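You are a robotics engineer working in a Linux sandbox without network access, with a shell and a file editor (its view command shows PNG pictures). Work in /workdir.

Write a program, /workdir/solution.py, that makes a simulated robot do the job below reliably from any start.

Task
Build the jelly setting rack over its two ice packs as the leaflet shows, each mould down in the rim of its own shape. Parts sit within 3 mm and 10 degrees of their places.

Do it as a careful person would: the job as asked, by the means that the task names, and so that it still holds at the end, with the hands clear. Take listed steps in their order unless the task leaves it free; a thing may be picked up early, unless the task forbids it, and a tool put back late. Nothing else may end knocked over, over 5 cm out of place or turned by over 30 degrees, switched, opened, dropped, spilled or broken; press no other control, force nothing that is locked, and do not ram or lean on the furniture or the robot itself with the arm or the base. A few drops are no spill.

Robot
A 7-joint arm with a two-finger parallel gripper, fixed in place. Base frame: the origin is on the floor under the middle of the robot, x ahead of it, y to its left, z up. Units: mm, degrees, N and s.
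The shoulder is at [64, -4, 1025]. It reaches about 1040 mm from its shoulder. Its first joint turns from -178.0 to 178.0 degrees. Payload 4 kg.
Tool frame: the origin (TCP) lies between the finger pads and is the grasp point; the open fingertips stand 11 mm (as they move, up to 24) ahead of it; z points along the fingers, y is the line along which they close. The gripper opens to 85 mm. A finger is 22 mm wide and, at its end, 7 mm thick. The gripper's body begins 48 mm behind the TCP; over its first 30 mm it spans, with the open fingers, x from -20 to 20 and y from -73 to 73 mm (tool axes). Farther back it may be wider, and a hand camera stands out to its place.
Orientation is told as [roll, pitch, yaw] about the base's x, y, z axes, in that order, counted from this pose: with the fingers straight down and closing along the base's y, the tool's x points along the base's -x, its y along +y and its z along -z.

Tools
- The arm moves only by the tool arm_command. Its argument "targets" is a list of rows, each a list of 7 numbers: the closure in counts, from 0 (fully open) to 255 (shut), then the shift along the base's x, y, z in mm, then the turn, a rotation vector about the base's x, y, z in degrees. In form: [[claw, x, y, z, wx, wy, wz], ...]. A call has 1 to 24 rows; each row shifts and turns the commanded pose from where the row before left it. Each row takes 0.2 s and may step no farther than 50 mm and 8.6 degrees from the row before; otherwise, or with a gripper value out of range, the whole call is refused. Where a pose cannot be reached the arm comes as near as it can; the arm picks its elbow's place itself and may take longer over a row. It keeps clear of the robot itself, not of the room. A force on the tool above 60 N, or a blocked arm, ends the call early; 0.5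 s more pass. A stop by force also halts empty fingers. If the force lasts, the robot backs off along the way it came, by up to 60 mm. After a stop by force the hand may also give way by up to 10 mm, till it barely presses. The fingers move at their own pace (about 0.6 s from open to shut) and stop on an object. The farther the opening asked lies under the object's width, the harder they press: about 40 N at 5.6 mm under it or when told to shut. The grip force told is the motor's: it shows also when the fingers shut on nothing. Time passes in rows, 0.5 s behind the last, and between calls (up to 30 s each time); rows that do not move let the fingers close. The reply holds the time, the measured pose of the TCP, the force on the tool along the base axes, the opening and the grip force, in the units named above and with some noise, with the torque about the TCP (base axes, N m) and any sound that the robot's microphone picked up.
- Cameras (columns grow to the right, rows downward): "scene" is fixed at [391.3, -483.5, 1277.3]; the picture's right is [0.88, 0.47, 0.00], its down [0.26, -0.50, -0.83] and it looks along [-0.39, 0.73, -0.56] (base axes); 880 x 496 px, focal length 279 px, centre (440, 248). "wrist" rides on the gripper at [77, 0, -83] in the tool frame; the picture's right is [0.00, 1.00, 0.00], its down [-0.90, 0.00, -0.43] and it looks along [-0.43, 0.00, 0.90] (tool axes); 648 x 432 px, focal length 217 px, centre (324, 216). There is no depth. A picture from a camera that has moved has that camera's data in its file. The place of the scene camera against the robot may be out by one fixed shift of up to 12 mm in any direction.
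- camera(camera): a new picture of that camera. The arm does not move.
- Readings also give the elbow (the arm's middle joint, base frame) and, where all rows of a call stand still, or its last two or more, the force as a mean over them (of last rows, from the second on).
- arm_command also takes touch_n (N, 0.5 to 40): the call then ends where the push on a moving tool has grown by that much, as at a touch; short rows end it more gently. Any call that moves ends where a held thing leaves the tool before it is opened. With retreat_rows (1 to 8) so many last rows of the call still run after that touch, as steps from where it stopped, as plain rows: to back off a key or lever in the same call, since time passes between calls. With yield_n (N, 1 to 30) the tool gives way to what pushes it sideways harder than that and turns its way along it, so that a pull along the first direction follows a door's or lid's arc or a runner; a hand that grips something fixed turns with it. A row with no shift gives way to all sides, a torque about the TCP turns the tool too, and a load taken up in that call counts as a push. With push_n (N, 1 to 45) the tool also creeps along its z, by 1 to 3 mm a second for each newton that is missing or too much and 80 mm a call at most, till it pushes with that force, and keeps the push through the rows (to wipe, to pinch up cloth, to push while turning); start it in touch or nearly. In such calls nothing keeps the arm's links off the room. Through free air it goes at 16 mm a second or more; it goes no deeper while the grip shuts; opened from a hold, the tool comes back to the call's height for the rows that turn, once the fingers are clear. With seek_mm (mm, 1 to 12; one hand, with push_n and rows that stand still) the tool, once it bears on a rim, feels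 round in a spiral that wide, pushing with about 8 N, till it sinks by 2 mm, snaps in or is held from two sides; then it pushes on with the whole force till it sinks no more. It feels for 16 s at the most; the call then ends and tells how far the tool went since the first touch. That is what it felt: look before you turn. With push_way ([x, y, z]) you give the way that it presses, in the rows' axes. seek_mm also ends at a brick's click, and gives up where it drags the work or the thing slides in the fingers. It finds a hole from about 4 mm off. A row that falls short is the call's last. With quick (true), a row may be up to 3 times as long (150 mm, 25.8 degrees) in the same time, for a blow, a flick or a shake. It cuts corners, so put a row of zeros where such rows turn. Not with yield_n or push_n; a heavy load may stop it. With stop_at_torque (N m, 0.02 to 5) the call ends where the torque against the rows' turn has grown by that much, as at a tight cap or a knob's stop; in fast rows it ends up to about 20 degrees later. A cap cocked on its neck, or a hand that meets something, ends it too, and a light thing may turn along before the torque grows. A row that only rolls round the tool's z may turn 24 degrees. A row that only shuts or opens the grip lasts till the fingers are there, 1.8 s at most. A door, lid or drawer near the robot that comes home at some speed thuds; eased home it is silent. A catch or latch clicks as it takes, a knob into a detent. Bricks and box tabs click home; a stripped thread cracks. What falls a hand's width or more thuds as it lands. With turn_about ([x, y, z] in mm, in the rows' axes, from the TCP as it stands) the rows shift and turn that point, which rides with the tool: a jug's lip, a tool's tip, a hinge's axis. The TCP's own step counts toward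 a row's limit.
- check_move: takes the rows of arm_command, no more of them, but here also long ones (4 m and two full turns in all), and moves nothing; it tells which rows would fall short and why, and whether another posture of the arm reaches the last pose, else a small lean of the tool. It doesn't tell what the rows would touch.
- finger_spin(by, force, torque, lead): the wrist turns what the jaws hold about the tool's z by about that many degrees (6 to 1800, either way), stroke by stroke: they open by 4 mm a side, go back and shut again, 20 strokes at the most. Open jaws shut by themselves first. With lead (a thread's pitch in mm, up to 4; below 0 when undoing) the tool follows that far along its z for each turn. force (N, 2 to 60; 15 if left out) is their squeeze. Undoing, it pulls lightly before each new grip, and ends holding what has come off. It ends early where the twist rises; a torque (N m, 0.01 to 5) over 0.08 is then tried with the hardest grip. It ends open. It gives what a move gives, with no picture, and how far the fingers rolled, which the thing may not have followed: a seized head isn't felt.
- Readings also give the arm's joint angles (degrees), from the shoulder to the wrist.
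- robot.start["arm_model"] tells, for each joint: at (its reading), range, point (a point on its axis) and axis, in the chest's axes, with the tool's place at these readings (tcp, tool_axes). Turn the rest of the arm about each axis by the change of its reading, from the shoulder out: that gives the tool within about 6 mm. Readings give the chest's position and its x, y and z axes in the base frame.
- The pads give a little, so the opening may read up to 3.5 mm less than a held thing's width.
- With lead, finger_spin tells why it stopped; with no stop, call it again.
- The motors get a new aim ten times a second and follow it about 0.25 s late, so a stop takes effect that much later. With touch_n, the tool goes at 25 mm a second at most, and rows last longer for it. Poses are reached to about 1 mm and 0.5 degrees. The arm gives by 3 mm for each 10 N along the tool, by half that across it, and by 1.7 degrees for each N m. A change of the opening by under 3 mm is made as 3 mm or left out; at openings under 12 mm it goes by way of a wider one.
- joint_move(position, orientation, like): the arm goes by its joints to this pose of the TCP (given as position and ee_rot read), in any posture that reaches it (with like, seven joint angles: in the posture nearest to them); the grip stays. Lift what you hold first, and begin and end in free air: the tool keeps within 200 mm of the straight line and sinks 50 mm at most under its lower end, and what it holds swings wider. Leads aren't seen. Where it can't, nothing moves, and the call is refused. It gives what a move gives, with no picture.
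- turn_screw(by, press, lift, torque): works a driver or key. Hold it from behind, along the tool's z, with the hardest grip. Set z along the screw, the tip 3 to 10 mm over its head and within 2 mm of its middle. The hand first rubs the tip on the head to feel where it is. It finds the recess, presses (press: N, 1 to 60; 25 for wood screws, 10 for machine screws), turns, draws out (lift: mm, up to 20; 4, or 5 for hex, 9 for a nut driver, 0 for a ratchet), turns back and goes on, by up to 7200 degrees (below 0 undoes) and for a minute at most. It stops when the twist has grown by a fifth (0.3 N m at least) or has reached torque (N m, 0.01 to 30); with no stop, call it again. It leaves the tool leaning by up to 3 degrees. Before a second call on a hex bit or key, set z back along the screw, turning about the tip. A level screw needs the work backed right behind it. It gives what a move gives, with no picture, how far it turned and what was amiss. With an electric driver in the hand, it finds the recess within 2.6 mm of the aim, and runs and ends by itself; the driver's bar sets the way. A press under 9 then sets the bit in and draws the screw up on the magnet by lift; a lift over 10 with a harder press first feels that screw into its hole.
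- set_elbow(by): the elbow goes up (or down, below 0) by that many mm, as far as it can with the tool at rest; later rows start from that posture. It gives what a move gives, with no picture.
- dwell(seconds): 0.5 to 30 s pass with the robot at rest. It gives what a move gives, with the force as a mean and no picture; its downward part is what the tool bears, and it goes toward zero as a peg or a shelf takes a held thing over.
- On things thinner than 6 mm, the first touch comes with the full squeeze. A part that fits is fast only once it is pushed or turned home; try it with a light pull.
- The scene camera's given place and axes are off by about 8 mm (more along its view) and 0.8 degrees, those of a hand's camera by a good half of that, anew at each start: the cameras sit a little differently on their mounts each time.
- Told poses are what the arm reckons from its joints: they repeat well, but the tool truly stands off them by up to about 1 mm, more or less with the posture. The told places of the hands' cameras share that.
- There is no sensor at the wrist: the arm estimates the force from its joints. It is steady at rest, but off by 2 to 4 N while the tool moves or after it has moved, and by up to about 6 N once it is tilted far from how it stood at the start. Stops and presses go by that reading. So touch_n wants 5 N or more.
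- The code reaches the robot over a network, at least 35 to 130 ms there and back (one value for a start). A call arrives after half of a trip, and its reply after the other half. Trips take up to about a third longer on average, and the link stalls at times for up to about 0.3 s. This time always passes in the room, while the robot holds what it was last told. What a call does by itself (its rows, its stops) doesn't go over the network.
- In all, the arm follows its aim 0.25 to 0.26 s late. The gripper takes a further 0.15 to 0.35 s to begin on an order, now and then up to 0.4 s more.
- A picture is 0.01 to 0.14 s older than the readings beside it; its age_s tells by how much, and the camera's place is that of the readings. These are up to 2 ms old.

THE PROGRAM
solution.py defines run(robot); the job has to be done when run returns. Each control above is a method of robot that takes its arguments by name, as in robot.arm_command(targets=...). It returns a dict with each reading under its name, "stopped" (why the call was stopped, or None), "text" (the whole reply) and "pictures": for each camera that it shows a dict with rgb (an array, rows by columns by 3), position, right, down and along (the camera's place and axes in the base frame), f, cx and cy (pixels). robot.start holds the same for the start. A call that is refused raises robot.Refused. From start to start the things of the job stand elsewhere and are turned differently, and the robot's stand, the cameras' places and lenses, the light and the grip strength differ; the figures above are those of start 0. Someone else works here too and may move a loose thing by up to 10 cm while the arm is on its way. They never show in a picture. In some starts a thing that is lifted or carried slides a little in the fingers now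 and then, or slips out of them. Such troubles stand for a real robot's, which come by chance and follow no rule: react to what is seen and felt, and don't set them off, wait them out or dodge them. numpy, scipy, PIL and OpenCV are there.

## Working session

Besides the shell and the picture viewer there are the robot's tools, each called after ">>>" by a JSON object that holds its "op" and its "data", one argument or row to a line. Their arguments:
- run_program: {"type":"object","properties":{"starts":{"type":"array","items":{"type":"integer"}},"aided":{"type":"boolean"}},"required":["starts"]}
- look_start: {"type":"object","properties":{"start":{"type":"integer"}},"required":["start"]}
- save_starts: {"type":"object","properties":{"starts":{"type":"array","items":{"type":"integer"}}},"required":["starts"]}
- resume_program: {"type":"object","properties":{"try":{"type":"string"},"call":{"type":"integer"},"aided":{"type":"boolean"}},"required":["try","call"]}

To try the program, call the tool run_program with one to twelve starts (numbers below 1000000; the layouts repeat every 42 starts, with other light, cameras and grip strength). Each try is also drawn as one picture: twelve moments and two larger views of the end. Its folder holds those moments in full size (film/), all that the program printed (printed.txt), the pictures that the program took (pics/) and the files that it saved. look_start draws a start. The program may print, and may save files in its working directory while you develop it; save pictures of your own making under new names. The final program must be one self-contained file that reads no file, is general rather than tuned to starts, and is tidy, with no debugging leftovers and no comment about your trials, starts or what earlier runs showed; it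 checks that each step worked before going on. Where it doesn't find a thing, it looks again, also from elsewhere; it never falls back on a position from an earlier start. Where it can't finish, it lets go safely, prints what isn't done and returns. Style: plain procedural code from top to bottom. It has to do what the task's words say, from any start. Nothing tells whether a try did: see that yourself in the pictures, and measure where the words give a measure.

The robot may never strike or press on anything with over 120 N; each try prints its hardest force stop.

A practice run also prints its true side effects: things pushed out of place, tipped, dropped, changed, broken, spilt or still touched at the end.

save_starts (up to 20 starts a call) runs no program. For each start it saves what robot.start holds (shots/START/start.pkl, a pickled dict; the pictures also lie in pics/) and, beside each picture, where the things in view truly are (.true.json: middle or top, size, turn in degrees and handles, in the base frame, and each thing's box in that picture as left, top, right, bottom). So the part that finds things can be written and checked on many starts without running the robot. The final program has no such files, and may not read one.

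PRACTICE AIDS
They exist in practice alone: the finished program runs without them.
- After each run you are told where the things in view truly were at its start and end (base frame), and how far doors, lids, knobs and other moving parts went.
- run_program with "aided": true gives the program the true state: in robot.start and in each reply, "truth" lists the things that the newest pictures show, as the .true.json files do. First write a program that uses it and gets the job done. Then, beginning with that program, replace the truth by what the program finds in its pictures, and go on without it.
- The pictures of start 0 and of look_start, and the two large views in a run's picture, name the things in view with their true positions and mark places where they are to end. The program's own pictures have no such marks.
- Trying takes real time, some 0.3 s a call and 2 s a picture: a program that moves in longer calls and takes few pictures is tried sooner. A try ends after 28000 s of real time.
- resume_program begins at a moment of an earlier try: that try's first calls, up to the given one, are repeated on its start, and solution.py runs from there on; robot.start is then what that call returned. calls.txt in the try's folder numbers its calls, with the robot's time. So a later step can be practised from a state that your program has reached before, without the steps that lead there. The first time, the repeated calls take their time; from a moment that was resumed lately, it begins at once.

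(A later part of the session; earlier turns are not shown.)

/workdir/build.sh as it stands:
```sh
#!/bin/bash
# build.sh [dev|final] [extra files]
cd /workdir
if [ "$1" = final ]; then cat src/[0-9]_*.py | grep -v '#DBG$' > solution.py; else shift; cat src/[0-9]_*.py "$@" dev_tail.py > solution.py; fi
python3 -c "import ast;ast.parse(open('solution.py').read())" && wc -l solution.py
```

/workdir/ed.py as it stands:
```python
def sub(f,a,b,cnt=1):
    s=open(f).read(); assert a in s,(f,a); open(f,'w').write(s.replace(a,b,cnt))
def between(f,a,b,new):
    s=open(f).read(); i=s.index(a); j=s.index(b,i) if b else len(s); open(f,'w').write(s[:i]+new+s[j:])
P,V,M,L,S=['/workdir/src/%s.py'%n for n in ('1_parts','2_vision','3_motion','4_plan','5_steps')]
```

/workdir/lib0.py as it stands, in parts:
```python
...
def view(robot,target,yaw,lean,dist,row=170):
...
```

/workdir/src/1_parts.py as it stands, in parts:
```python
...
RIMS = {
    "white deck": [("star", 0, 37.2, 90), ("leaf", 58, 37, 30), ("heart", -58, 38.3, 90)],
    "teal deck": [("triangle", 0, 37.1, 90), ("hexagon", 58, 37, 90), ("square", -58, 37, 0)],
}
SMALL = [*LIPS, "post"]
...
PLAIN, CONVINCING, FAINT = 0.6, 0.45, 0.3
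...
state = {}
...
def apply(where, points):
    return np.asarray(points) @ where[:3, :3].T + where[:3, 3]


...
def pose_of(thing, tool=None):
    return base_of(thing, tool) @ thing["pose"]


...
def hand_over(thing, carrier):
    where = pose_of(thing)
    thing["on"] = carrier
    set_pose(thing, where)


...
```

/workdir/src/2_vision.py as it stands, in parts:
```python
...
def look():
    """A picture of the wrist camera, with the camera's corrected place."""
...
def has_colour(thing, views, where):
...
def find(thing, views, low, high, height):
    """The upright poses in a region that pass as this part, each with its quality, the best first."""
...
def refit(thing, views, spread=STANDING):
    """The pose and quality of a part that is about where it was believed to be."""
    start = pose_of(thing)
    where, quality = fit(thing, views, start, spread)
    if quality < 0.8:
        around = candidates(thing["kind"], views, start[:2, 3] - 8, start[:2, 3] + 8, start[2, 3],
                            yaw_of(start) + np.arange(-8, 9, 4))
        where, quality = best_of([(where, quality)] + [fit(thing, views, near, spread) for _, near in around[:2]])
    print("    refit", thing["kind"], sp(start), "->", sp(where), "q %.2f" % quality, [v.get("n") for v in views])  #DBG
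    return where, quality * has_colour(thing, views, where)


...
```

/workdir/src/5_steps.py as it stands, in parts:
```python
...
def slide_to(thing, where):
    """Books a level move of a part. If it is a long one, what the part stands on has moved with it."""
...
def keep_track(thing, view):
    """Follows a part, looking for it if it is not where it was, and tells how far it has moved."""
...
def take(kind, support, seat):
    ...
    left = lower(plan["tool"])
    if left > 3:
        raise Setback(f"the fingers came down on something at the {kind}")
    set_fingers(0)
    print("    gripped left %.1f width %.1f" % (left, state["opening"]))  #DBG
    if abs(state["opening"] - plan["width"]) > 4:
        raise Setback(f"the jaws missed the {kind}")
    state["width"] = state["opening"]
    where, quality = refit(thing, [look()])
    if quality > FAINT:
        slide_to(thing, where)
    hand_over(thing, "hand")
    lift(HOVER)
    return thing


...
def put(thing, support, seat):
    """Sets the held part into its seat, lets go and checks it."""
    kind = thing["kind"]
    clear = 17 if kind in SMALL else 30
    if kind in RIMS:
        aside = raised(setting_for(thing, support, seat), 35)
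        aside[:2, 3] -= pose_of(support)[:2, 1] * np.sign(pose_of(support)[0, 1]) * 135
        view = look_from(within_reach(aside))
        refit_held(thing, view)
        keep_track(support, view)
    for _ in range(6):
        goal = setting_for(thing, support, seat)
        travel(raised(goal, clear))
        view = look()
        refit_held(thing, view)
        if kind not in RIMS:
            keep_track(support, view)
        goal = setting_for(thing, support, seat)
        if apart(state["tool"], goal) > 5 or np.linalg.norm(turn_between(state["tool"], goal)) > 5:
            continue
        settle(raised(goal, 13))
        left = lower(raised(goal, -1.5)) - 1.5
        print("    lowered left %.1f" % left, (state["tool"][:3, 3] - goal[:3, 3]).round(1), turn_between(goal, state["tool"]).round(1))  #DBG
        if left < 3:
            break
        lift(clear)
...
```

View /workdir/view/a.png

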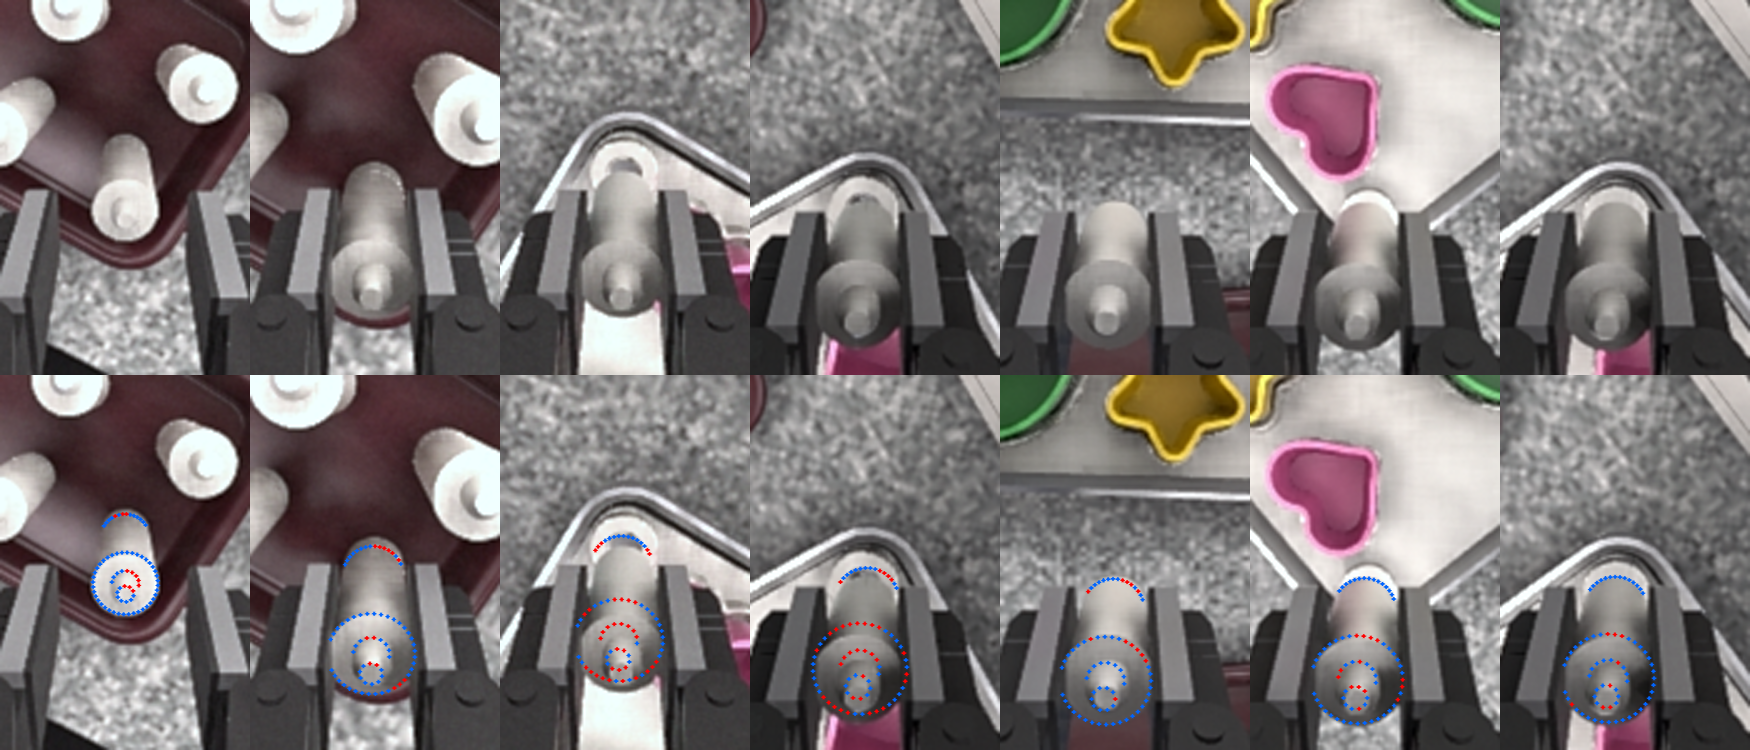

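```bash
cd /workdir && python3 - <<'E'
from ed import *
sub(S,'''    where, quality = refit(thing, [look()])
    if quality > FAINT:
        slide_to(thing, where)
    hand_over(thing, "hand")
''','''    hand_over(thing, "hand")
    thing["pose"][1, 3] = (np.linalg.inv(plan["tool"]) @ pose_of({**thing, "on": None, "pose": start}))[1, 3]
''')
sub(S,'''    thing["pose"][1, 3] = (np.linalg.inv(plan["tool"]) @ pose_of({**thing, "on": None, "pose": start}))[1, 3]
''','''    thing["pose"][1, 3] -= apply(np.linalg.inv(state["tool"]), plan["tool"][:3, 3])[1]
''')
sub(V,'    return where, quality * has_colour(thing, views, where)\n','    return where, quality\n')
sub(S,'''        if kind not in RIMS:
            keep_track(support, view)
        goal''','''        if kind not in RIMS and not confirmed:
            keep_track(support, view)
        confirmed = state["tool"] is not view["tool"]
        goal''')
sub(S,'''    clear = 17 if kind in SMALL else 30
''','''    clear, confirmed = 17 if kind in SMALL else 30, False
''')
E
./build.sh dev
```

```text
1158 solution.py
```

>>> {"op": "run_program", "data": {
  "starts": [0,1,6],
  "aided": true
}}

```text
start 0: the program ran to its end; ended at 185 s after 86 calls; force stops 0; side effects: setting star1 is still touched; picture: runs/010_start0/film.png
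truly, at the start (base frame, mm): ice pan middle [690.0, 289.0, 759.0], turned -92.0 degrees; flat ice pack middle [473.0, 370.0, 753.0], turned -85.0 degrees; flat ice pack middle [479.0, 294.0, 753.0], turned -85.0 degrees; mould deck middle [530.0, 621.0, 761.0], turned -100.0 degrees; deep heart mould middle [563.0, 13.0, 755.0], turned -83.0 degrees; deep heart mould middle [489.0, 4.0, 755.0], turned -83.0 degrees; deep star mould middle [508.0, -145.0, 755.0], turned -83.0 degrees; deep star mould middle [638.0, 22.0, 755.0], turned -83.0 degrees; deep leaf mould middle [655.0, -126.0, 755.0], turned -83.0 degrees; deep leaf mould middle [580.0, -136.0, 755.0], turned -83.0 degrees; mould deck middle [684.0, 595.0, 761.0], turned -100.0 degrees; deep square mould middle [720.0, -43.0, 755.0], turned -83.0 degrees; deep square mould middle [646.0, -52.0, 755.0], turned -83.0 degrees; deep triangle mould middle [501.0, -70.0, 755.0], turned -83.0 degrees; deep triangle mould middle [715.0, 32.0, 755.0], turned -83.0 degrees; deep hexagon mould middle [571.0, -61.0, 755.0], turned -83.0 degrees
truly, at the end (base frame, mm): ice pan middle [690.0, 289.0, 759.0], turned -92.0 degrees; mould deck middle [690.0, 290.0, 786.0], turned -92.0 degrees; deep heart mould middle [563.0, 13.0, 755.0], turned -83.0 degrees; deep heart mould middle [489.0, 4.0, 755.0], turned -83.0 degrees; deep star mould middle [508.0, -145.0, 755.0], turned -83.0 degrees; deep star mould middle [592.0, 283.0, 920.0], turned -97.0 degrees; deep leaf mould middle [655.0, -126.0, 755.0], turned -83.0 degrees; deep leaf mould middle [580.0, -136.0, 755.0], turned -83.0 degrees; mould deck middle [684.0, 595.0, 761.0], turned -100.0 degrees; deep square mould middle [720.0, -43.0, 755.0],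 turned -83.0 degrees; deep square mould middle [646.0, -52.0, 755.0], turned -83.0 degrees; deep triangle mould middle [501.0, -70.0, 755.0], turned -83.0 degrees; deep triangle mould middle [715.0, 32.0, 755.0], turned -83.0 degrees; deep hexagon mould middle [571.0, -61.0, 755.0], turned -83.0 degrees; deep hexagon mould middle [729.0, -117.0, 755.0], turned -83.0 degrees; rack leg middle [465.0, 221.0, 778.0], turned -85.0 degrees
.4, -38.1, 48.7, 22.3, 67.0, 57.5]
    TRUE mould deck [ 0.5 -0.6 -0.4] yaw 0 tilt 0 mine 0.1 16
    held white deck firm [-0.2 0.1 -0.2 | -0.1 0.0 0.0] q 0.70 slid [-0.2 0.0 -0.3 | -0.1 -0.0 0.0] q 0.70 16
    lowered left 0.4 [0.1 0.2 0.4] [-0.  -0.1  0.1]
    refit pan (690.6 289.3 739.6 y87.6 t0.0) -> (690.3 288.9 739.6 y87.7 t0.0) q 0.66 [17]
    refit white deck (690.7 289.5 768.1 y87.6 t0.1) -> (690.8 289.2 768.0 y87.7 t0.1) q 0.71 [17]
    refit white deck (690.7 289.5 768.1 y87.6 t0.1) -> (690.9 289.2 768.0 y87.7 t0.0) q 0.71 [17]
  CHECK white deck [ 0.4 -0.6  0.4] turn -0.0 tilt 0.1 q 0.71 [ 0.4 -0.6  0.4]
STEP star (728.0 287.7 770.6 y-2.3 t0.0)
  plan star cost 0.7 width 44.5 open 58.5
    travel [636.7  20.2 815.7] [25.  5.  0.] reach 561 miss 0.4 [-9.6, 48.1, -18.8, 80.8, 15.7, 49.1, 12.2]
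    refit star (636.8 22.2 742.6 y7.1 t0.0) -> (636.6 22.0 742.7 y7.1 t0.0) q 0.96 [18]
    refit heart (565.1 13.1 742.6 y7.5 t0.0) -> (564.9 13.1 742.6 y7.1 t0.0) q 0.96 [18]
    refit leaf (655.5 -126.7 742.6 y127.1 t0.0) -> (655.4 -126.5 742.7 y126.7 t0.0) q 0.96 [18]
    refit square (720.7 -42.9 742.6 y7.1 t0.0) -> (720.3 -43.0 742.7 y7.2 t0.0) q 0.96 [18]
    refit triangle (711.3 31.6 742.6 y7.2 t0.0) -> (710.9 31.4 742.7 y7.1 t0.0) q 0.95 [18]
    gripped left -0.9 width 44.1
    travel [727.9 285.9 820.2] [15.  5.  0.] reach 706 miss 0.5 [20.3, 68.5, -13.2, 31.9, 13.5, 75.3, -12.2]
    TRUE deep star mould [-0.4 -0.3 -4. ] yaw -19 tilt 1 mine 0.1 19
    held star firm [-1.4 0.3 0.0 | 0.1 -0.0 0.3] q 0.55 slid [0.0 0.1 -3.2 | 0.8 0.3 0.5] q 0.90 19
    refit white deck (690.9 289.2 767.6 y87.7 t0.0) -> (690.9 289.4 767.6 y87.6 t0.0) q 0.64 [19]
Trying again: the star can't be set down as it is held.
    TRUE deep star mould [-0.3  0.  -0.8] yaw -18 tilt 1 mine 0.7 20
    travel [633.2 311.5 892.2] [-2. 18.  0.] reach 594 miss 1.0 [31.2, 44.1, -3.9, 72.6, 17.2, 49.8, -44.7]
    TRUE deep star mould [-0.4  0.4 -1. ] yaw -17 tilt 14 mine 13.1 21
    travel [680.4 200.9 892.2] [48. 18.  0.] reach 594 miss 0.9 [-2.8, 48.0, -31.7, 72.4, 18.2, 49.4, 21.1]
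    TRUE deep star mould [-0.4 -0.1 -1.4] yaw -17 tilt 14 mine 13.1 22
Not done: no recovery yet.
    TRUE deep star mould [-0.4 -0.1 -1.4] yaw -17 tilt 14 mine 13.1 23
    travel [586.9 281.2 935.3] [10. 20.  0.] reach 537 miss 0.8 [25.1, 32.7, -10.6, 87.1, 19.6, 43.5, -35.1]
    TRUE deep star mould [-0.6  0.1 -0.6] yaw -16 tilt 16 mine 15.2 24
real seconds 177.7528052330017 cpu 45.805592094 sim None

start 1: the program ran to its end; ended at 427 s after 247 calls; force stops 0; side effects: none; picture: runs/010_start1/film.png
truly, at the start (base frame, mm): ice pan middle [535.0, 265.0, 759.0], turned -88.0 degrees; flat ice pack middle [380.0, 358.0, 753.0], turned -90.0 degrees; flat ice pack middle [380.0, 282.0, 753.0], turned -90.0 degrees; mould deck middle [437.0, 617.0, 761.0], turned -95.0 degrees; deep heart mould middle [474.0, 32.0, 755.0], turned -86.0 degrees; deep heart mould middle [399.0, 26.0, 755.0], turned -86.0 degrees; deep star mould middle [410.0, -124.0, 755.0], turned -86.0 degrees; deep star mould middle [549.0, 37.0, 755.0], turned -86.0 degrees; deep leaf mould middle [558.0, -113.0, 755.0], turned -86.0 degrees; deep leaf mould middle [483.0, -118.0, 755.0], turned -86.0 degrees; mould deck middle [592.0, 604.0, 761.0], turned -95.0 degrees; deep square mould middle [628.0, -33.0, 755.0], turned -86.0 degrees; deep square mould middle [553.0, -38.0, 755.0], turned -86.0 degrees; deep triangle mould middle [408.0, -48.0, 755.0], turned -86.0 degrees; deep triangle mould middle [627.0, 43.0, 755.0], turned -86.0 degrees; deep hexagon mould middle [478.0, -43.0, 755.0], turned -86.0 degrees
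truly, at the end (base frame, mm): ice pan middle [535.0, 265.0, 759.0], turned -88.0 degrees; mould deck middle [535.0, 265.0, 786.0], turned -87.0 degrees; deep heart mould middle [570.0, 325.0, 783.0], turned -87.0 degrees; deep heart mould middle [500.0, 206.0, 783.0], turned 93.0 degrees; deep star mould middle [500.0, 265.0, 783.0], turned -51.0 degrees; deep star mould middle [573.0, 265.0, 783.0], turned -160.0 degrees; deep leaf mould middle [495.0, 321.0, 783.0], turned -87.0 degrees; deep leaf mould middle [574.0, 210.0, 783.0], turned -85.0 degrees; mould deck middle [592.0, 604.0, 761.0], turned -95.0 degrees; deep square mould middle [628.0, -33.0, 755.0], turned -86.0 degrees; deep square mould middle [553.0, -38.0, 755.0], turned -86.0 degrees; deep triangle mould middle [408.0, -48.0, 755.0], turned -86.0 degrees; deep triangle mould middle [627.0, 43.0, 755.0], turned -86.0 degrees; deep hexagon mould middle [478.0, -43.0, 755.0], turned -86.0 degrees; deep hexagon mould middle [633.0, -107.0, 755.0], turned -86.0 degrees; rack leg middle [360.0, 210.0, 778.0], turned -90.0 degrees
53.5 y-0.0 t0.0) -> (308.8 251.4 753.5 y8.0 t0.0) q 0.39 [51]
    nearby post (317.5 257.8 753.5 y-0.0 t0.0) -> (301.8 288.2 753.5 y-0.0 t0.0) q 0.49
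  plan post cost 0.1 width 18.0 open 32.0
    travel [301.8 288.2 841.7] [90. -0.  0.] reach 397 miss 0.9 [21.2, 32.7, -39.7, 115.6, 30.2, 42.3, 10.8]
    refit post (301.8 288.2 753.5 y-0.0 t0.0) -> (299.2 295.5 753.6 y-4.0 t0.0) q 0.47 [52]
    nearby post (301.8 288.2 753.5 y-0.0 t0.0) -> (298.4 344.8 753.5 y-0.0 t0.0) q 0.56
  plan post cost 0.1 width 18.0 open 32.0
    travel [298.4 344.8 841.7] [90. -0.  0.] reach 438 miss 1.0 [29.9, 36.4, -37.7, 107.5, 30.4, 46.5, 5.9]
    refit post (298.4 344.8 753.5 y-0.0 t0.0) -> (294.5 338.0 753.6 y-8.1 t0.0) q 0.42 [53]
    nearby post (298.4 344.8 753.5 y-0.0 t0.0) -> (296.1 365.3 753.5 y-0.0 t0.0) q 0.46
  plan post cost 0.1 width 18.0 open 32.0
    travel [296.1 365.3 841.7] [90. -0.  0.] reach 453 miss 1.1 [32.0, 38.0, -37.6, 104.2, 30.1, 48.4, 5.8]
    refit post (296.1 365.3 753.5 y-0.0 t0.0) -> (296.1 372.6 753.5 y-4.0 t0.0) q 0.43 [54]
    nearby post (296.1 365.3 753.5 y-0.0 t0.0) -> (296.1 343.6 753.5 y0.0 t0.0) q 0.47
  plan post cost 0.1 width 18.0 open 32.0
    travel [296.1 343.6 841.7] [90. -0.  0.] reach 436 miss 0.3 [29.0, 36.4, -38.8, 108.2, 30.9, 46.1, 5.5]
    refit post (296.1 343.6 753.5 y-0.0 t0.0) -> (292.3 336.7 753.6 y-8.1 t0.0) q 0.44 [55]
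    nearby post (296.1 343.6 753.5 y-0.0 t0.0) -> (295.9 364.5 753.5 y-0.0 t0.0) q 0.45
  plan post cost 0.1 width 18.0 open 32.0
    travel [295.9 364.5 841.7] [90. -0.  0.] reach 452 miss 0.6 [31.6, 38.0, -38.2, 104.7, 30.8, 47.9, 4.8]
    refit post (295.9 364.5 753.5 y-0.0 t0.0) -> (296.2 356.2 753.5 y4.0 t0.0) q 0.41 [56]
  plan post cost 0.1 width 18.0 open 32.0
    travel [296.2 356.2 841.7] [90. -0.  0.] reach 446 miss 0.8 [31.1, 37.3, -38.0, 106.0, 30.9, 47.6, 4.9]
    refit post (296.2 356.2 753.5 y-0.0 t0.0) -> (296.6 355.2 753.5 y-0.1 t0.0) q 0.37 [57]
    nearby post (296.2 356.2 753.5 y-0.0 t0.0) -> (300.5 304.7 753.5 y0.0 t0.0) q 0.55
Trying again: the post does not come to rest.
    travel [196.8 322.2 914.9] [31. 18.  0.] reach 334 miss 0.7 [56.9, 10.4, -24.2, 127.8, 32.1, 34.7, -74.0]
    travel [296.9 255.6 914.9] [81. 18.  0.] reach 331 miss 0.5 [-12.1, 16.4, -57.1, 127.7, 5.0, 29.2, 35.0]
Not done: no recovery yet.
    travel [432.7 256.9 936.2] [10. 20.  0.] reach 412 miss 0.5 [29.6, 17.1, -14.8, 113.2, 26.4, 35.9, -52.5]
real seconds 385.00994300842285 cpu 71.307129716 sim None

start 6: the program ran to its end; ended at 568 s after 344 calls; force stops 0; side effects: none; picture: runs/010_start6/film.png
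truly, at the start (base frame, mm): ice pan middle [632.0, 273.0, 759.0], turned -84.0 degrees; flat ice pack middle [454.0, 364.0, 753.0], turned -93.0 degrees; flat ice pack middle [449.0, 288.0, 753.0], turned -93.0 degrees; mould deck middle [441.0, 605.0, 761.0], turned -91.0 degrees; deep heart mould middle [527.0, 40.0, 755.0], turned -93.0 degrees; deep heart mould middle [452.0, 44.0, 755.0], turned -93.0 degrees; deep star mould middle [445.0, -106.0, 755.0], turned -93.0 degrees; deep star mould middle [602.0, 36.0, 755.0], turned -93.0 degrees; deep leaf mould middle [593.0, -114.0, 755.0], turned -93.0 degrees; deep leaf mould middle [518.0, -110.0, 755.0], turned -93.0 degrees; mould deck middle [597.0, 603.0, 761.0], turned -91.0 degrees; deep square mould middle [672.0, -42.0, 755.0], turned -93.0 degrees; deep square mould middle [597.0, -39.0, 755.0], turned -93.0 degrees; deep triangle mould middle [451.0, -31.0, 755.0], turned -93.0 degrees; deep triangle mould middle [680.0, 32.0, 755.0], turned -93.0 degrees; deep hexagon mould middle [522.0, -35.0, 755.0], turned -93.0 degrees
truly, at the end (base frame, mm): ice pan middle [632.0, 273.0, 759.0], turned -84.0 degrees; mould deck middle [633.0, 273.0, 786.0], turned -84.0 degrees; deep heart mould middle [602.0, 212.0, 783.0], turned 95.0 degrees; deep star mould middle [598.0, 268.0, 783.0], turned -120.0 degrees; deep leaf mould middle [591.0, 326.0, 783.0], turned -84.0 degrees; mould deck middle [633.0, 273.0, 846.0], turned -84.0 degrees; deep square mould middle [603.0, 211.0, 843.0], turned -84.0 degrees; deep square mould middle [664.0, 335.0, 843.0], turned -84.0 degrees; deep triangle mould middle [598.0, 274.0, 843.0], turned -24.0 degrees; deep triangle mould middle [675.0, 279.0, 843.0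], turned -83.0 degrees; deep hexagon mould middle [677.0, 220.0, 843.0], turned -84.0 degrees; deep hexagon mould middle [591.0, 327.0, 843.0], turned -84.0 degrees; rack leg middle [698.0, 181.0, 803.0], turned -87.0 degrees; rack leg middle [569.0, 365.0, 803.0], turned -88.0 degrees; rack leg middle [678.0, 376.0, 803.0], turned -88.0 degrees; rack leg middle [588.0, 170.0, 803.0], turned -88.0 degrees
]
STEP square (664.0 335.1 831.2 y-83.9 t0.0)
  plan square cost 0.7 width 37.8 open 51.8
    travel [595.5 -38.1 817.2] [-3.  5.  0.] reach 520 miss 1.1 [-15.3, 43.5, -18.2, 90.6, 18.1, 43.9, -13.0]
    refit square (596.6 -38.2 743.2 y87.1 t0.0) -> (596.5 -38.2 743.2 y87.0 t0.0) q 0.96 [64]
    refit square (671.5 -42.0 743.2 y87.0 t0.0) -> (671.3 -42.1 743.2 y87.2 t0.0) q 0.95 [64]
    gripped left -0.7 width 37.2
    travel [662.3 334.9 881.8] [ 6.  5. -0.] reach 685 miss 2.1 [24.4, 58.6, -17.1, 43.0, 17.4, 75.2, -30.6]
    TRUE deep square mould [-0.6 -0.8  0.2] yaw -0 tilt 1 mine 0.5 65
    held square firm [-0.2 -0.3 0.4 | 0.1 -0.2 -0.2] q 0.86 slid [-0.2 -0.3 0.4 | 0.1 -0.2 -0.2] q 0.86 65
    refit teal deck (633.4 273.5 828.2 y96.1 t0.0) -> (633.4 273.5 827.6 y96.1 t0.1) q 0.94 [65]
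    lowered left -0.5 [-0.1 -0.  -0.5] [ 0.   0.2 -0.1]
    refit teal deck (633.4 273.5 828.2 y96.1 t0.0) -> (633.3 273.4 827.7 y96.1 t0.0) q 0.95 [66]
    refit square (663.7 335.1 830.7 y96.0 t0.2) -> (663.4 334.9 830.3 y95.8 t0.7) q 0.92 [66]
    refit square (663.7 335.1 830.7 y96.0 t0.2) -> (663.7 335.0 830.6 y95.8 t0.2) q 0.92 [66]
  CHECK square [ 0.  -0.2 -0.9] turn -0.3 tilt 0.7 q 0.92 [ 0.  -0.3 -0.6]
STEP square (602.7 211.8 831.2 y96.1 t0.0)
  plan square cost 0.3 width 37.8 open 51.8
    travel [670.4 -41.9 817.2] [-3.  5.  0.] reach 594 miss 0.6 [-13.4, 51.7, -18.3, 72.3, 17.6, 53.9, -10.1]
    refit square (671.5 -42.0 743.2 y87.0 t0.0) -> (671.6 -42.4 743.1 y86.9 t0.0) q 0.96 [67]
    gripped left 0.0 width 37.2
    travel [602.2 211.8 882.4] [ 6.  5. -0.] reach 581 miss 1.3 [11.8, 43.4, -19.2, 76.3, 17.8, 58.3, -28.2]
    TRUE deep square mould [0.8 0.1 0.1] yaw -0 tilt 0 mine 0.2 68
    held square firm [0.2 -0.3 0.3 | 0.1 -0.2 -0.3] q 0.79 slid [-0.2 -0.6 0.7 | 0.9 -0.4 0.2] q 0.80 68
    refit teal deck (633.3 273.4 828.2 y96.1 t0.0) -> (633.4 273.3 828.1 y96.1 t0.1) q 0.92 [68]
    lowered left -0.1 [ 0.  -0.3 -0.1] [0.2 0.1 0.2]
    refit teal deck (633.4 273.3 828.2 y96.1 t0.0) -> (633.4 273.3 828.1 y96.1 t0.0) q 0.91 [69]
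    refit square (602.8 211.6 831.1 y96.3 t0.2) -> (605.1 211.8 832.9 y95.4 t2.7) q 0.79 [69]
    refit square (602.8 211.6 831.1 y96.3 t0.2) -> (603.3 211.3 831.1 y95.5 t0.2) q 0.64 [69]
  CHECK square [-0.4 -1.2  1.7] turn -0.7 tilt 2.7 q 0.79 [-0.4 -0.5 -0.1]
    travel [529.1 265.5 935.9] [10. 20.  0.] reach 485 miss 0.8 [21.7, 26.9, -17.4, 98.3, 25.7, 40.4, -43.4]
real seconds 523.0816888809204 cpu 68.167580304 sim None
```

View /workdir/runs/010_start6/film.png

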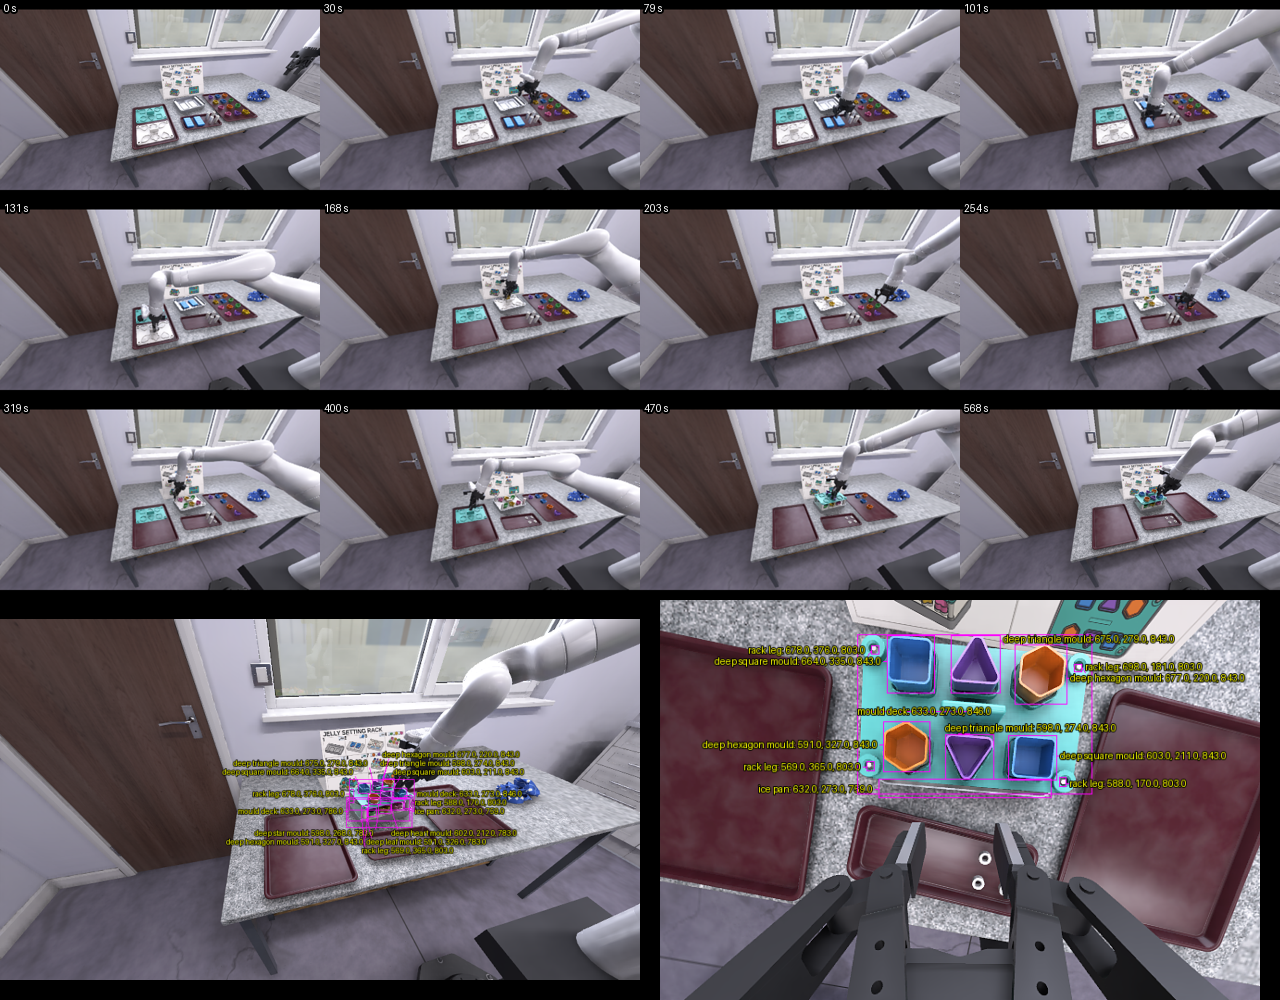

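```bash
cd /workdir && cat > lg.sh <<'E'
#!/bin/bash
# compact log of the unusual lines
for r in "$@"; do echo "== $r"; python3 - runs/$r/printed.txt <<'P'
import sys,re
last=''
for l in open(sys.argv[1]):
    l=re.sub(' +',' ',l.rstrip()); n=[float(x) for x in re.findall(r'-?\d+\.\d*',l)]
    s=l.strip()
    if s.startswith('TRUE'): last=s; continue
    if s.startswith('held'):
        t=[float(x) for x in re.findall(r'-?\d+\.\d*',last)][:3] if last and ('post' not in s or 'leg' in last) else [0]
        if n[13]>n[6]+.08 or n[6]<.55 or max(map(abs,t))>2: print(' ',s,'||',last[5:] if len(t)>1 else '')
        last=''
    elif s.startswith('CHECK'):
        if max(abs(n[0]),abs(n[1]))>1.5 or n[2]>1.8 or abs(n[3])>4 or n[4]>5 or n[5]<.55: print(' ',s)
    elif s.startswith('lowered'):
        if n[0]>1.2 or n[0]<-2.2: print(' ',s[:40])
    elif s.startswith('gripped'):
        if n[0]>1.2: print(' ',s)
    elif s.startswith('nearby'):
        if abs(n[0]-n[5])+abs(n[1]-n[6])>4: print(' ',s)
    elif s.startswith('REPLY'): print(' ',s[:110],s[s.find('['):] )
    elif not s.startswith(('travel','refit','plan','STEP','found')): print(' ',s[:200])
P
done
E
chmod +x lg.sh; ./lg.sh 010_start6 010_start1 | head -40; grep "found post" runs/010_start1/printed.txt; sed -n '/STEP post/,$p' runs/010_start1/printed.txt | grep -v travel | head -40 | cut -c1-130
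```

```text
== 010_start6
  calibrated [-0.38608855 2.49217481 1.62520015] 740.203686571661
  held white deck firm [0.2 0.8 0.9 | -0.1 -2.7 -0.1] q 0.08 slid [0.0 -0.0 6.4 | 0.1 -0.0 0.2] q 0.67 15 || mould deck [-0.5 0.3 6.1] yaw 0 tilt 0 mine 0.1 15
  held leaf firm [0.3 -0.2 0.1 | 0.1 -0.3 -0.4] q 0.60 slid [-1.2 -0.5 4.7 | 0.8 0.4 -0.4] q 0.76 25 || deep leaf mould [ 0.8 -0.2 -0.3] yaw -29 tilt 1 mine 0.0 25
  held triangle firm [-1.1 0.1 -0.6 | -0.1 -1.0 0.6] q 0.82 slid [-0.8 0.3 -1.2 | -0.3 -1.4 0.6] q 0.82 53 || deep triangle mould [ 0.6 0.3 -2.1] yaw 30 tilt 1 mine 0.0 53
  held hexagon firm [-0.7 -0.3 0.5 | 0.1 -0.0 -0.6] q 0.90 slid [-0.7 -0.3 0.5 | 0.1 -0.0 -0.6] q 0.90 62 || deep triangle mould [-46.6 28.9 13.5] yaw -30 tilt 0 mine 0.1 62
  real seconds 523.0816888809204 cpu 68.167580304 sim None
== 010_start1
  calibrated [ 6.92342904 -1.62056303 -9.22367014] 740.5316252791513
  held pack firm [2.2 0.1 0.9 | 0.0 1.0 -0.7] q 0.75 slid [-2.1 0.6 5.9 | -0.2 -1.4 -0.3] q 0.91 9 || flat ice pack [-0.4 0. 4.5] yaw 0 tilt 0 mine 0.1 9
  held white deck firm [-0.5 0.3 1.0 | 0.1 -2.0 -0.2] q 0.40 slid [-0.8 -0.0 4.2 | 0.3 -0.3 -0.0] q 0.69 16 || mould deck [-0.2 -1. 5.2] yaw 0 tilt 0 mine 0.4 16
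  REPLY 150.2 stopped in row 7: the force on the tool changed by as much as was asked; the commanded pose now li [0.2, 0.6, 2.9] 8.0 []
  REPLY 177.7 stopped in row 6: the force on the tool changed by as much as was asked; the commanded pose now li [1.7, 1.0, 2.5] 44.1 []
  CHECK leaf [-1.6 0.5 -1.4] turn 0.9 tilt 0.9 q 0.94 [-1.7 0.5 -1.3]
  CHECK post [-0.3 -0.3 -0.4] turn 0.0 tilt 2.5 q 0.44 [-0.1 -0.1 -0. ]
  nearby post (361.1 167.6 753.5 y-0.0 t0.0) -> (334.3 237.7 753.5 y0.0 t0.0) q 0.54
  nearby post (334.3 237.7 753.5 y-0.0 t0.0) -> (340.2 177.0 753.5 y-0.0 t0.0) q 0.55
  nearby post (340.2 177.0 753.5 y-0.0 t0.0) -> (415.5 169.9 753.5 y-0.0 t0.0) q 0.50
  nearby post (415.5 169.9 753.5 y-0.0 t0.0) -> (360.8 167.7 753.5 y-0.0 t0.0) q 0.79
  nearby post (360.4 209.6 753.5 y-0.0 t0.0) -> (317.5 257.8 753.5 y0.0 t0.0) q 0.50
  nearby post (317.5 257.8 753.5 y-0.0 t0.0) -> (301.8 288.2 753.5 y-0.0 t0.0) q 0.49
  nearby post (301.8 288.2 753.5 y-0.0 t0.0) -> (298.4 344.8 753.5 y-0.0 t0.0) q 0.56
  nearby post (298.4 344.8 753.5 y-0.0 t0.0) -> (296.1 365.3 753.5 y-0.0 t0.0) q 0.46
  nearby post (296.1 365.3 753.5 y-0.0 t0.0) -> (296.1 343.6 753.5 y0.0 t0.0) q 0.47
  nearby post (296.1 343.6 753.5 y-0.0 t0.0) -> (295.9 364.5 753.5 y-0.0 t0.0) q 0.45
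  nearby post (296.2 356.2 753.5 y-0.0 t0.0) -> (300.5 304.7 753.5 y0.0 t0.0) q 0.55
  Trying again: the post does not come to rest.
  Not done: no recovery yet.
  real seconds 385.00994300842285 cpu 71.307129716 sim None
  found post (360.4 209.6 753.5 y-0.0 t0.0)
  found post (400.3 209.4 753.5 y-0.0 t0.0)
  found post (360.4 167.5 753.5 y-0.0 t0.0)
  found post (400.4 167.5 753.5 y-0.1 t0.0)
STEP post (586.4 364.3 778.5 y92.5 t0.0)
  plan post cost 0.3 width 18.0 open 32.0
    refit post (400.4 167.5 753.5 y-0.1 t0.0) -> (400.9 167.4 753.7 y7.9 t0.0) q 0.53 [36]
    nearby post (400.4 167.5 753.5 y-0.1 t0.0) -> (400.9 167.4 753.5 y-0.0 t0.0) q 0.53
    refit post (400.3 209.4 753.5 y-0.0 t0.0) -> (400.8 209.3 753.7 y-0.1 t0.0) q 0.55 [36]
    nearby post (400.3 209.4 753.5 y-0.0 t0.0) -> (400.8 209.3 753.5 y-0.0 t0.0) q 0.55
    gripped left 0.2 width 17.8
    TRUE deep heart mould [-37.9  24.8  34.8] yaw 0 tilt 0 mine 0.2 37
    held post firm [-0.3 0.8 0.3 | -0.1 0.0 -0.1] q 0.72 slid [-1.3 0.8 2.1 | -0.2 0.8 -1.4] q 0.75 37
    refit white deck (535.7 264.0 768.5 y92.5 t0.0) -> (535.3 264.2 768.4 y92.4 t0.0) q 0.76 [37]
    lowered left 0.1 [ 0.3 -0.1  0.1] [0.  0.  0.3]
    refit white deck (535.3 264.2 768.5 y92.4 t0.0) -> (535.3 264.2 768.5 y92.4 t0.0) q 0.85 [38]
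    refit post (586.4 364.4 778.6 y2.7 t0.1) -> (588.7 364.3 778.2 y-5.3 t2.5) q 0.44 [38]
    refit post (586.4 364.4 778.6 y2.7 t0.1) -> (586.3 364.3 778.5 y3.0 t0.1) q 0.39 [38]
  CHECK post [-0.3 -0.3 -0.4] turn 0.0 tilt 2.5 q 0.44 [-0.1 -0.1 -0. ]
STEP post (594.3 168.6 778.5 y92.4 t0.0)
  plan post cost 0.0 width 18.0 open 32.0
    refit post (400.3 209.4 753.5 y-0.0 t0.0) -> (400.9 209.4 753.7 y3.9 t0.0) q 0.51 [39]
    nearby post (400.3 209.4 753.5 y-0.0 t0.0) -> (400.9 209.4 753.5 y-0.0 t0.0) q 0.49
    gripped left -0.4 width 17.8
    TRUE deep leaf mould [  5.2 -46.1  37.7] yaw 3 tilt 0 mine 0.3 40
    held post firm [0.0 1.0 0.1 | -0.1 0.2 0.0] q 0.81 slid [-0.3 1.1 0.7 | -0.3 0.6 -1.3] q 0.80 40
    refit white deck (535.3 264.2 768.5 y92.4 t0.0) -> (535.7 264.2 768.4 y92.5 t0.0) q 0.92 [40]
    lowered left 0.0 [-0.2  0.4  0. ] [-0.2 -0.3 -0.1]
    refit white deck (535.7 264.2 768.5 y92.5 t0.0) -> (535.6 264.2 768.4 y92.4 t0.0) q 0.91 [41]
    refit post (594.9 168.9 778.6 y2.4 t0.4) -> (594.3 169.5 778.5 y-5.6 t0.3) q 0.58 [41]
    refit post (594.9 168.9 778.6 y2.4 t0.4) -> (594.6 169.1 778.5 y2.4 t0.3) q 0.58 [41]
  CHECK post [ 0.7  0.3 -0.1] turn 0.0 tilt 0.3 q 0.58 [0.5 0.1 0. ]
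STEP post (476.5 359.7 778.5 y92.4 t0.0)
  plan post cost 0.1 width 18.0 open 32.0
    refit post (360.4 167.5 753.5 y-0.0 t0.0) -> (361.1 167.6 753.7 y8.0 t0.0) q 0.57 [42]
    nearby post (360.4 167.5 753.5 y-0.0 t0.0) -> (361.1 167.6 753.5 y-0.0 t0.0) q 0.57
    refit post (360.4 209.6 753.5 y-0.0 t0.0) -> (361.0 209.6 753.7 y-8.1 t0.0) q 0.56 [42]
    nearby post (360.4 209.6 753.5 y-0.0 t0.0) -> (361.0 209.6 753.5 y-0.0 t0.0) q 0.55
  plan post cost 0.1 width 18.0 open 32.0
    refit post (361.1 167.6 753.5 y-0.0 t0.0) -> (360.7 167.9 753.7 y-0.0 t0.0) q 0.50 [43]
    nearby post (361.1 167.6 753.5 y-0.0 t0.0) -> (334.3 237.7 753.5 y0.0 t0.0) q 0.54
    refit post (360.4 209.6 753.5 y-0.0 t0.0) -> (360.8 209.7 753.7 y7.9 t0.0) q 0.67 [43]
  plan post cost 0.1 width 18.0 open 32.0
    refit post (334.3 237.7 753.5 y-0.0 t0.0) -> (334.2 237.0 753.5 y-0.0 t0.0) q 0.06 [44]
```

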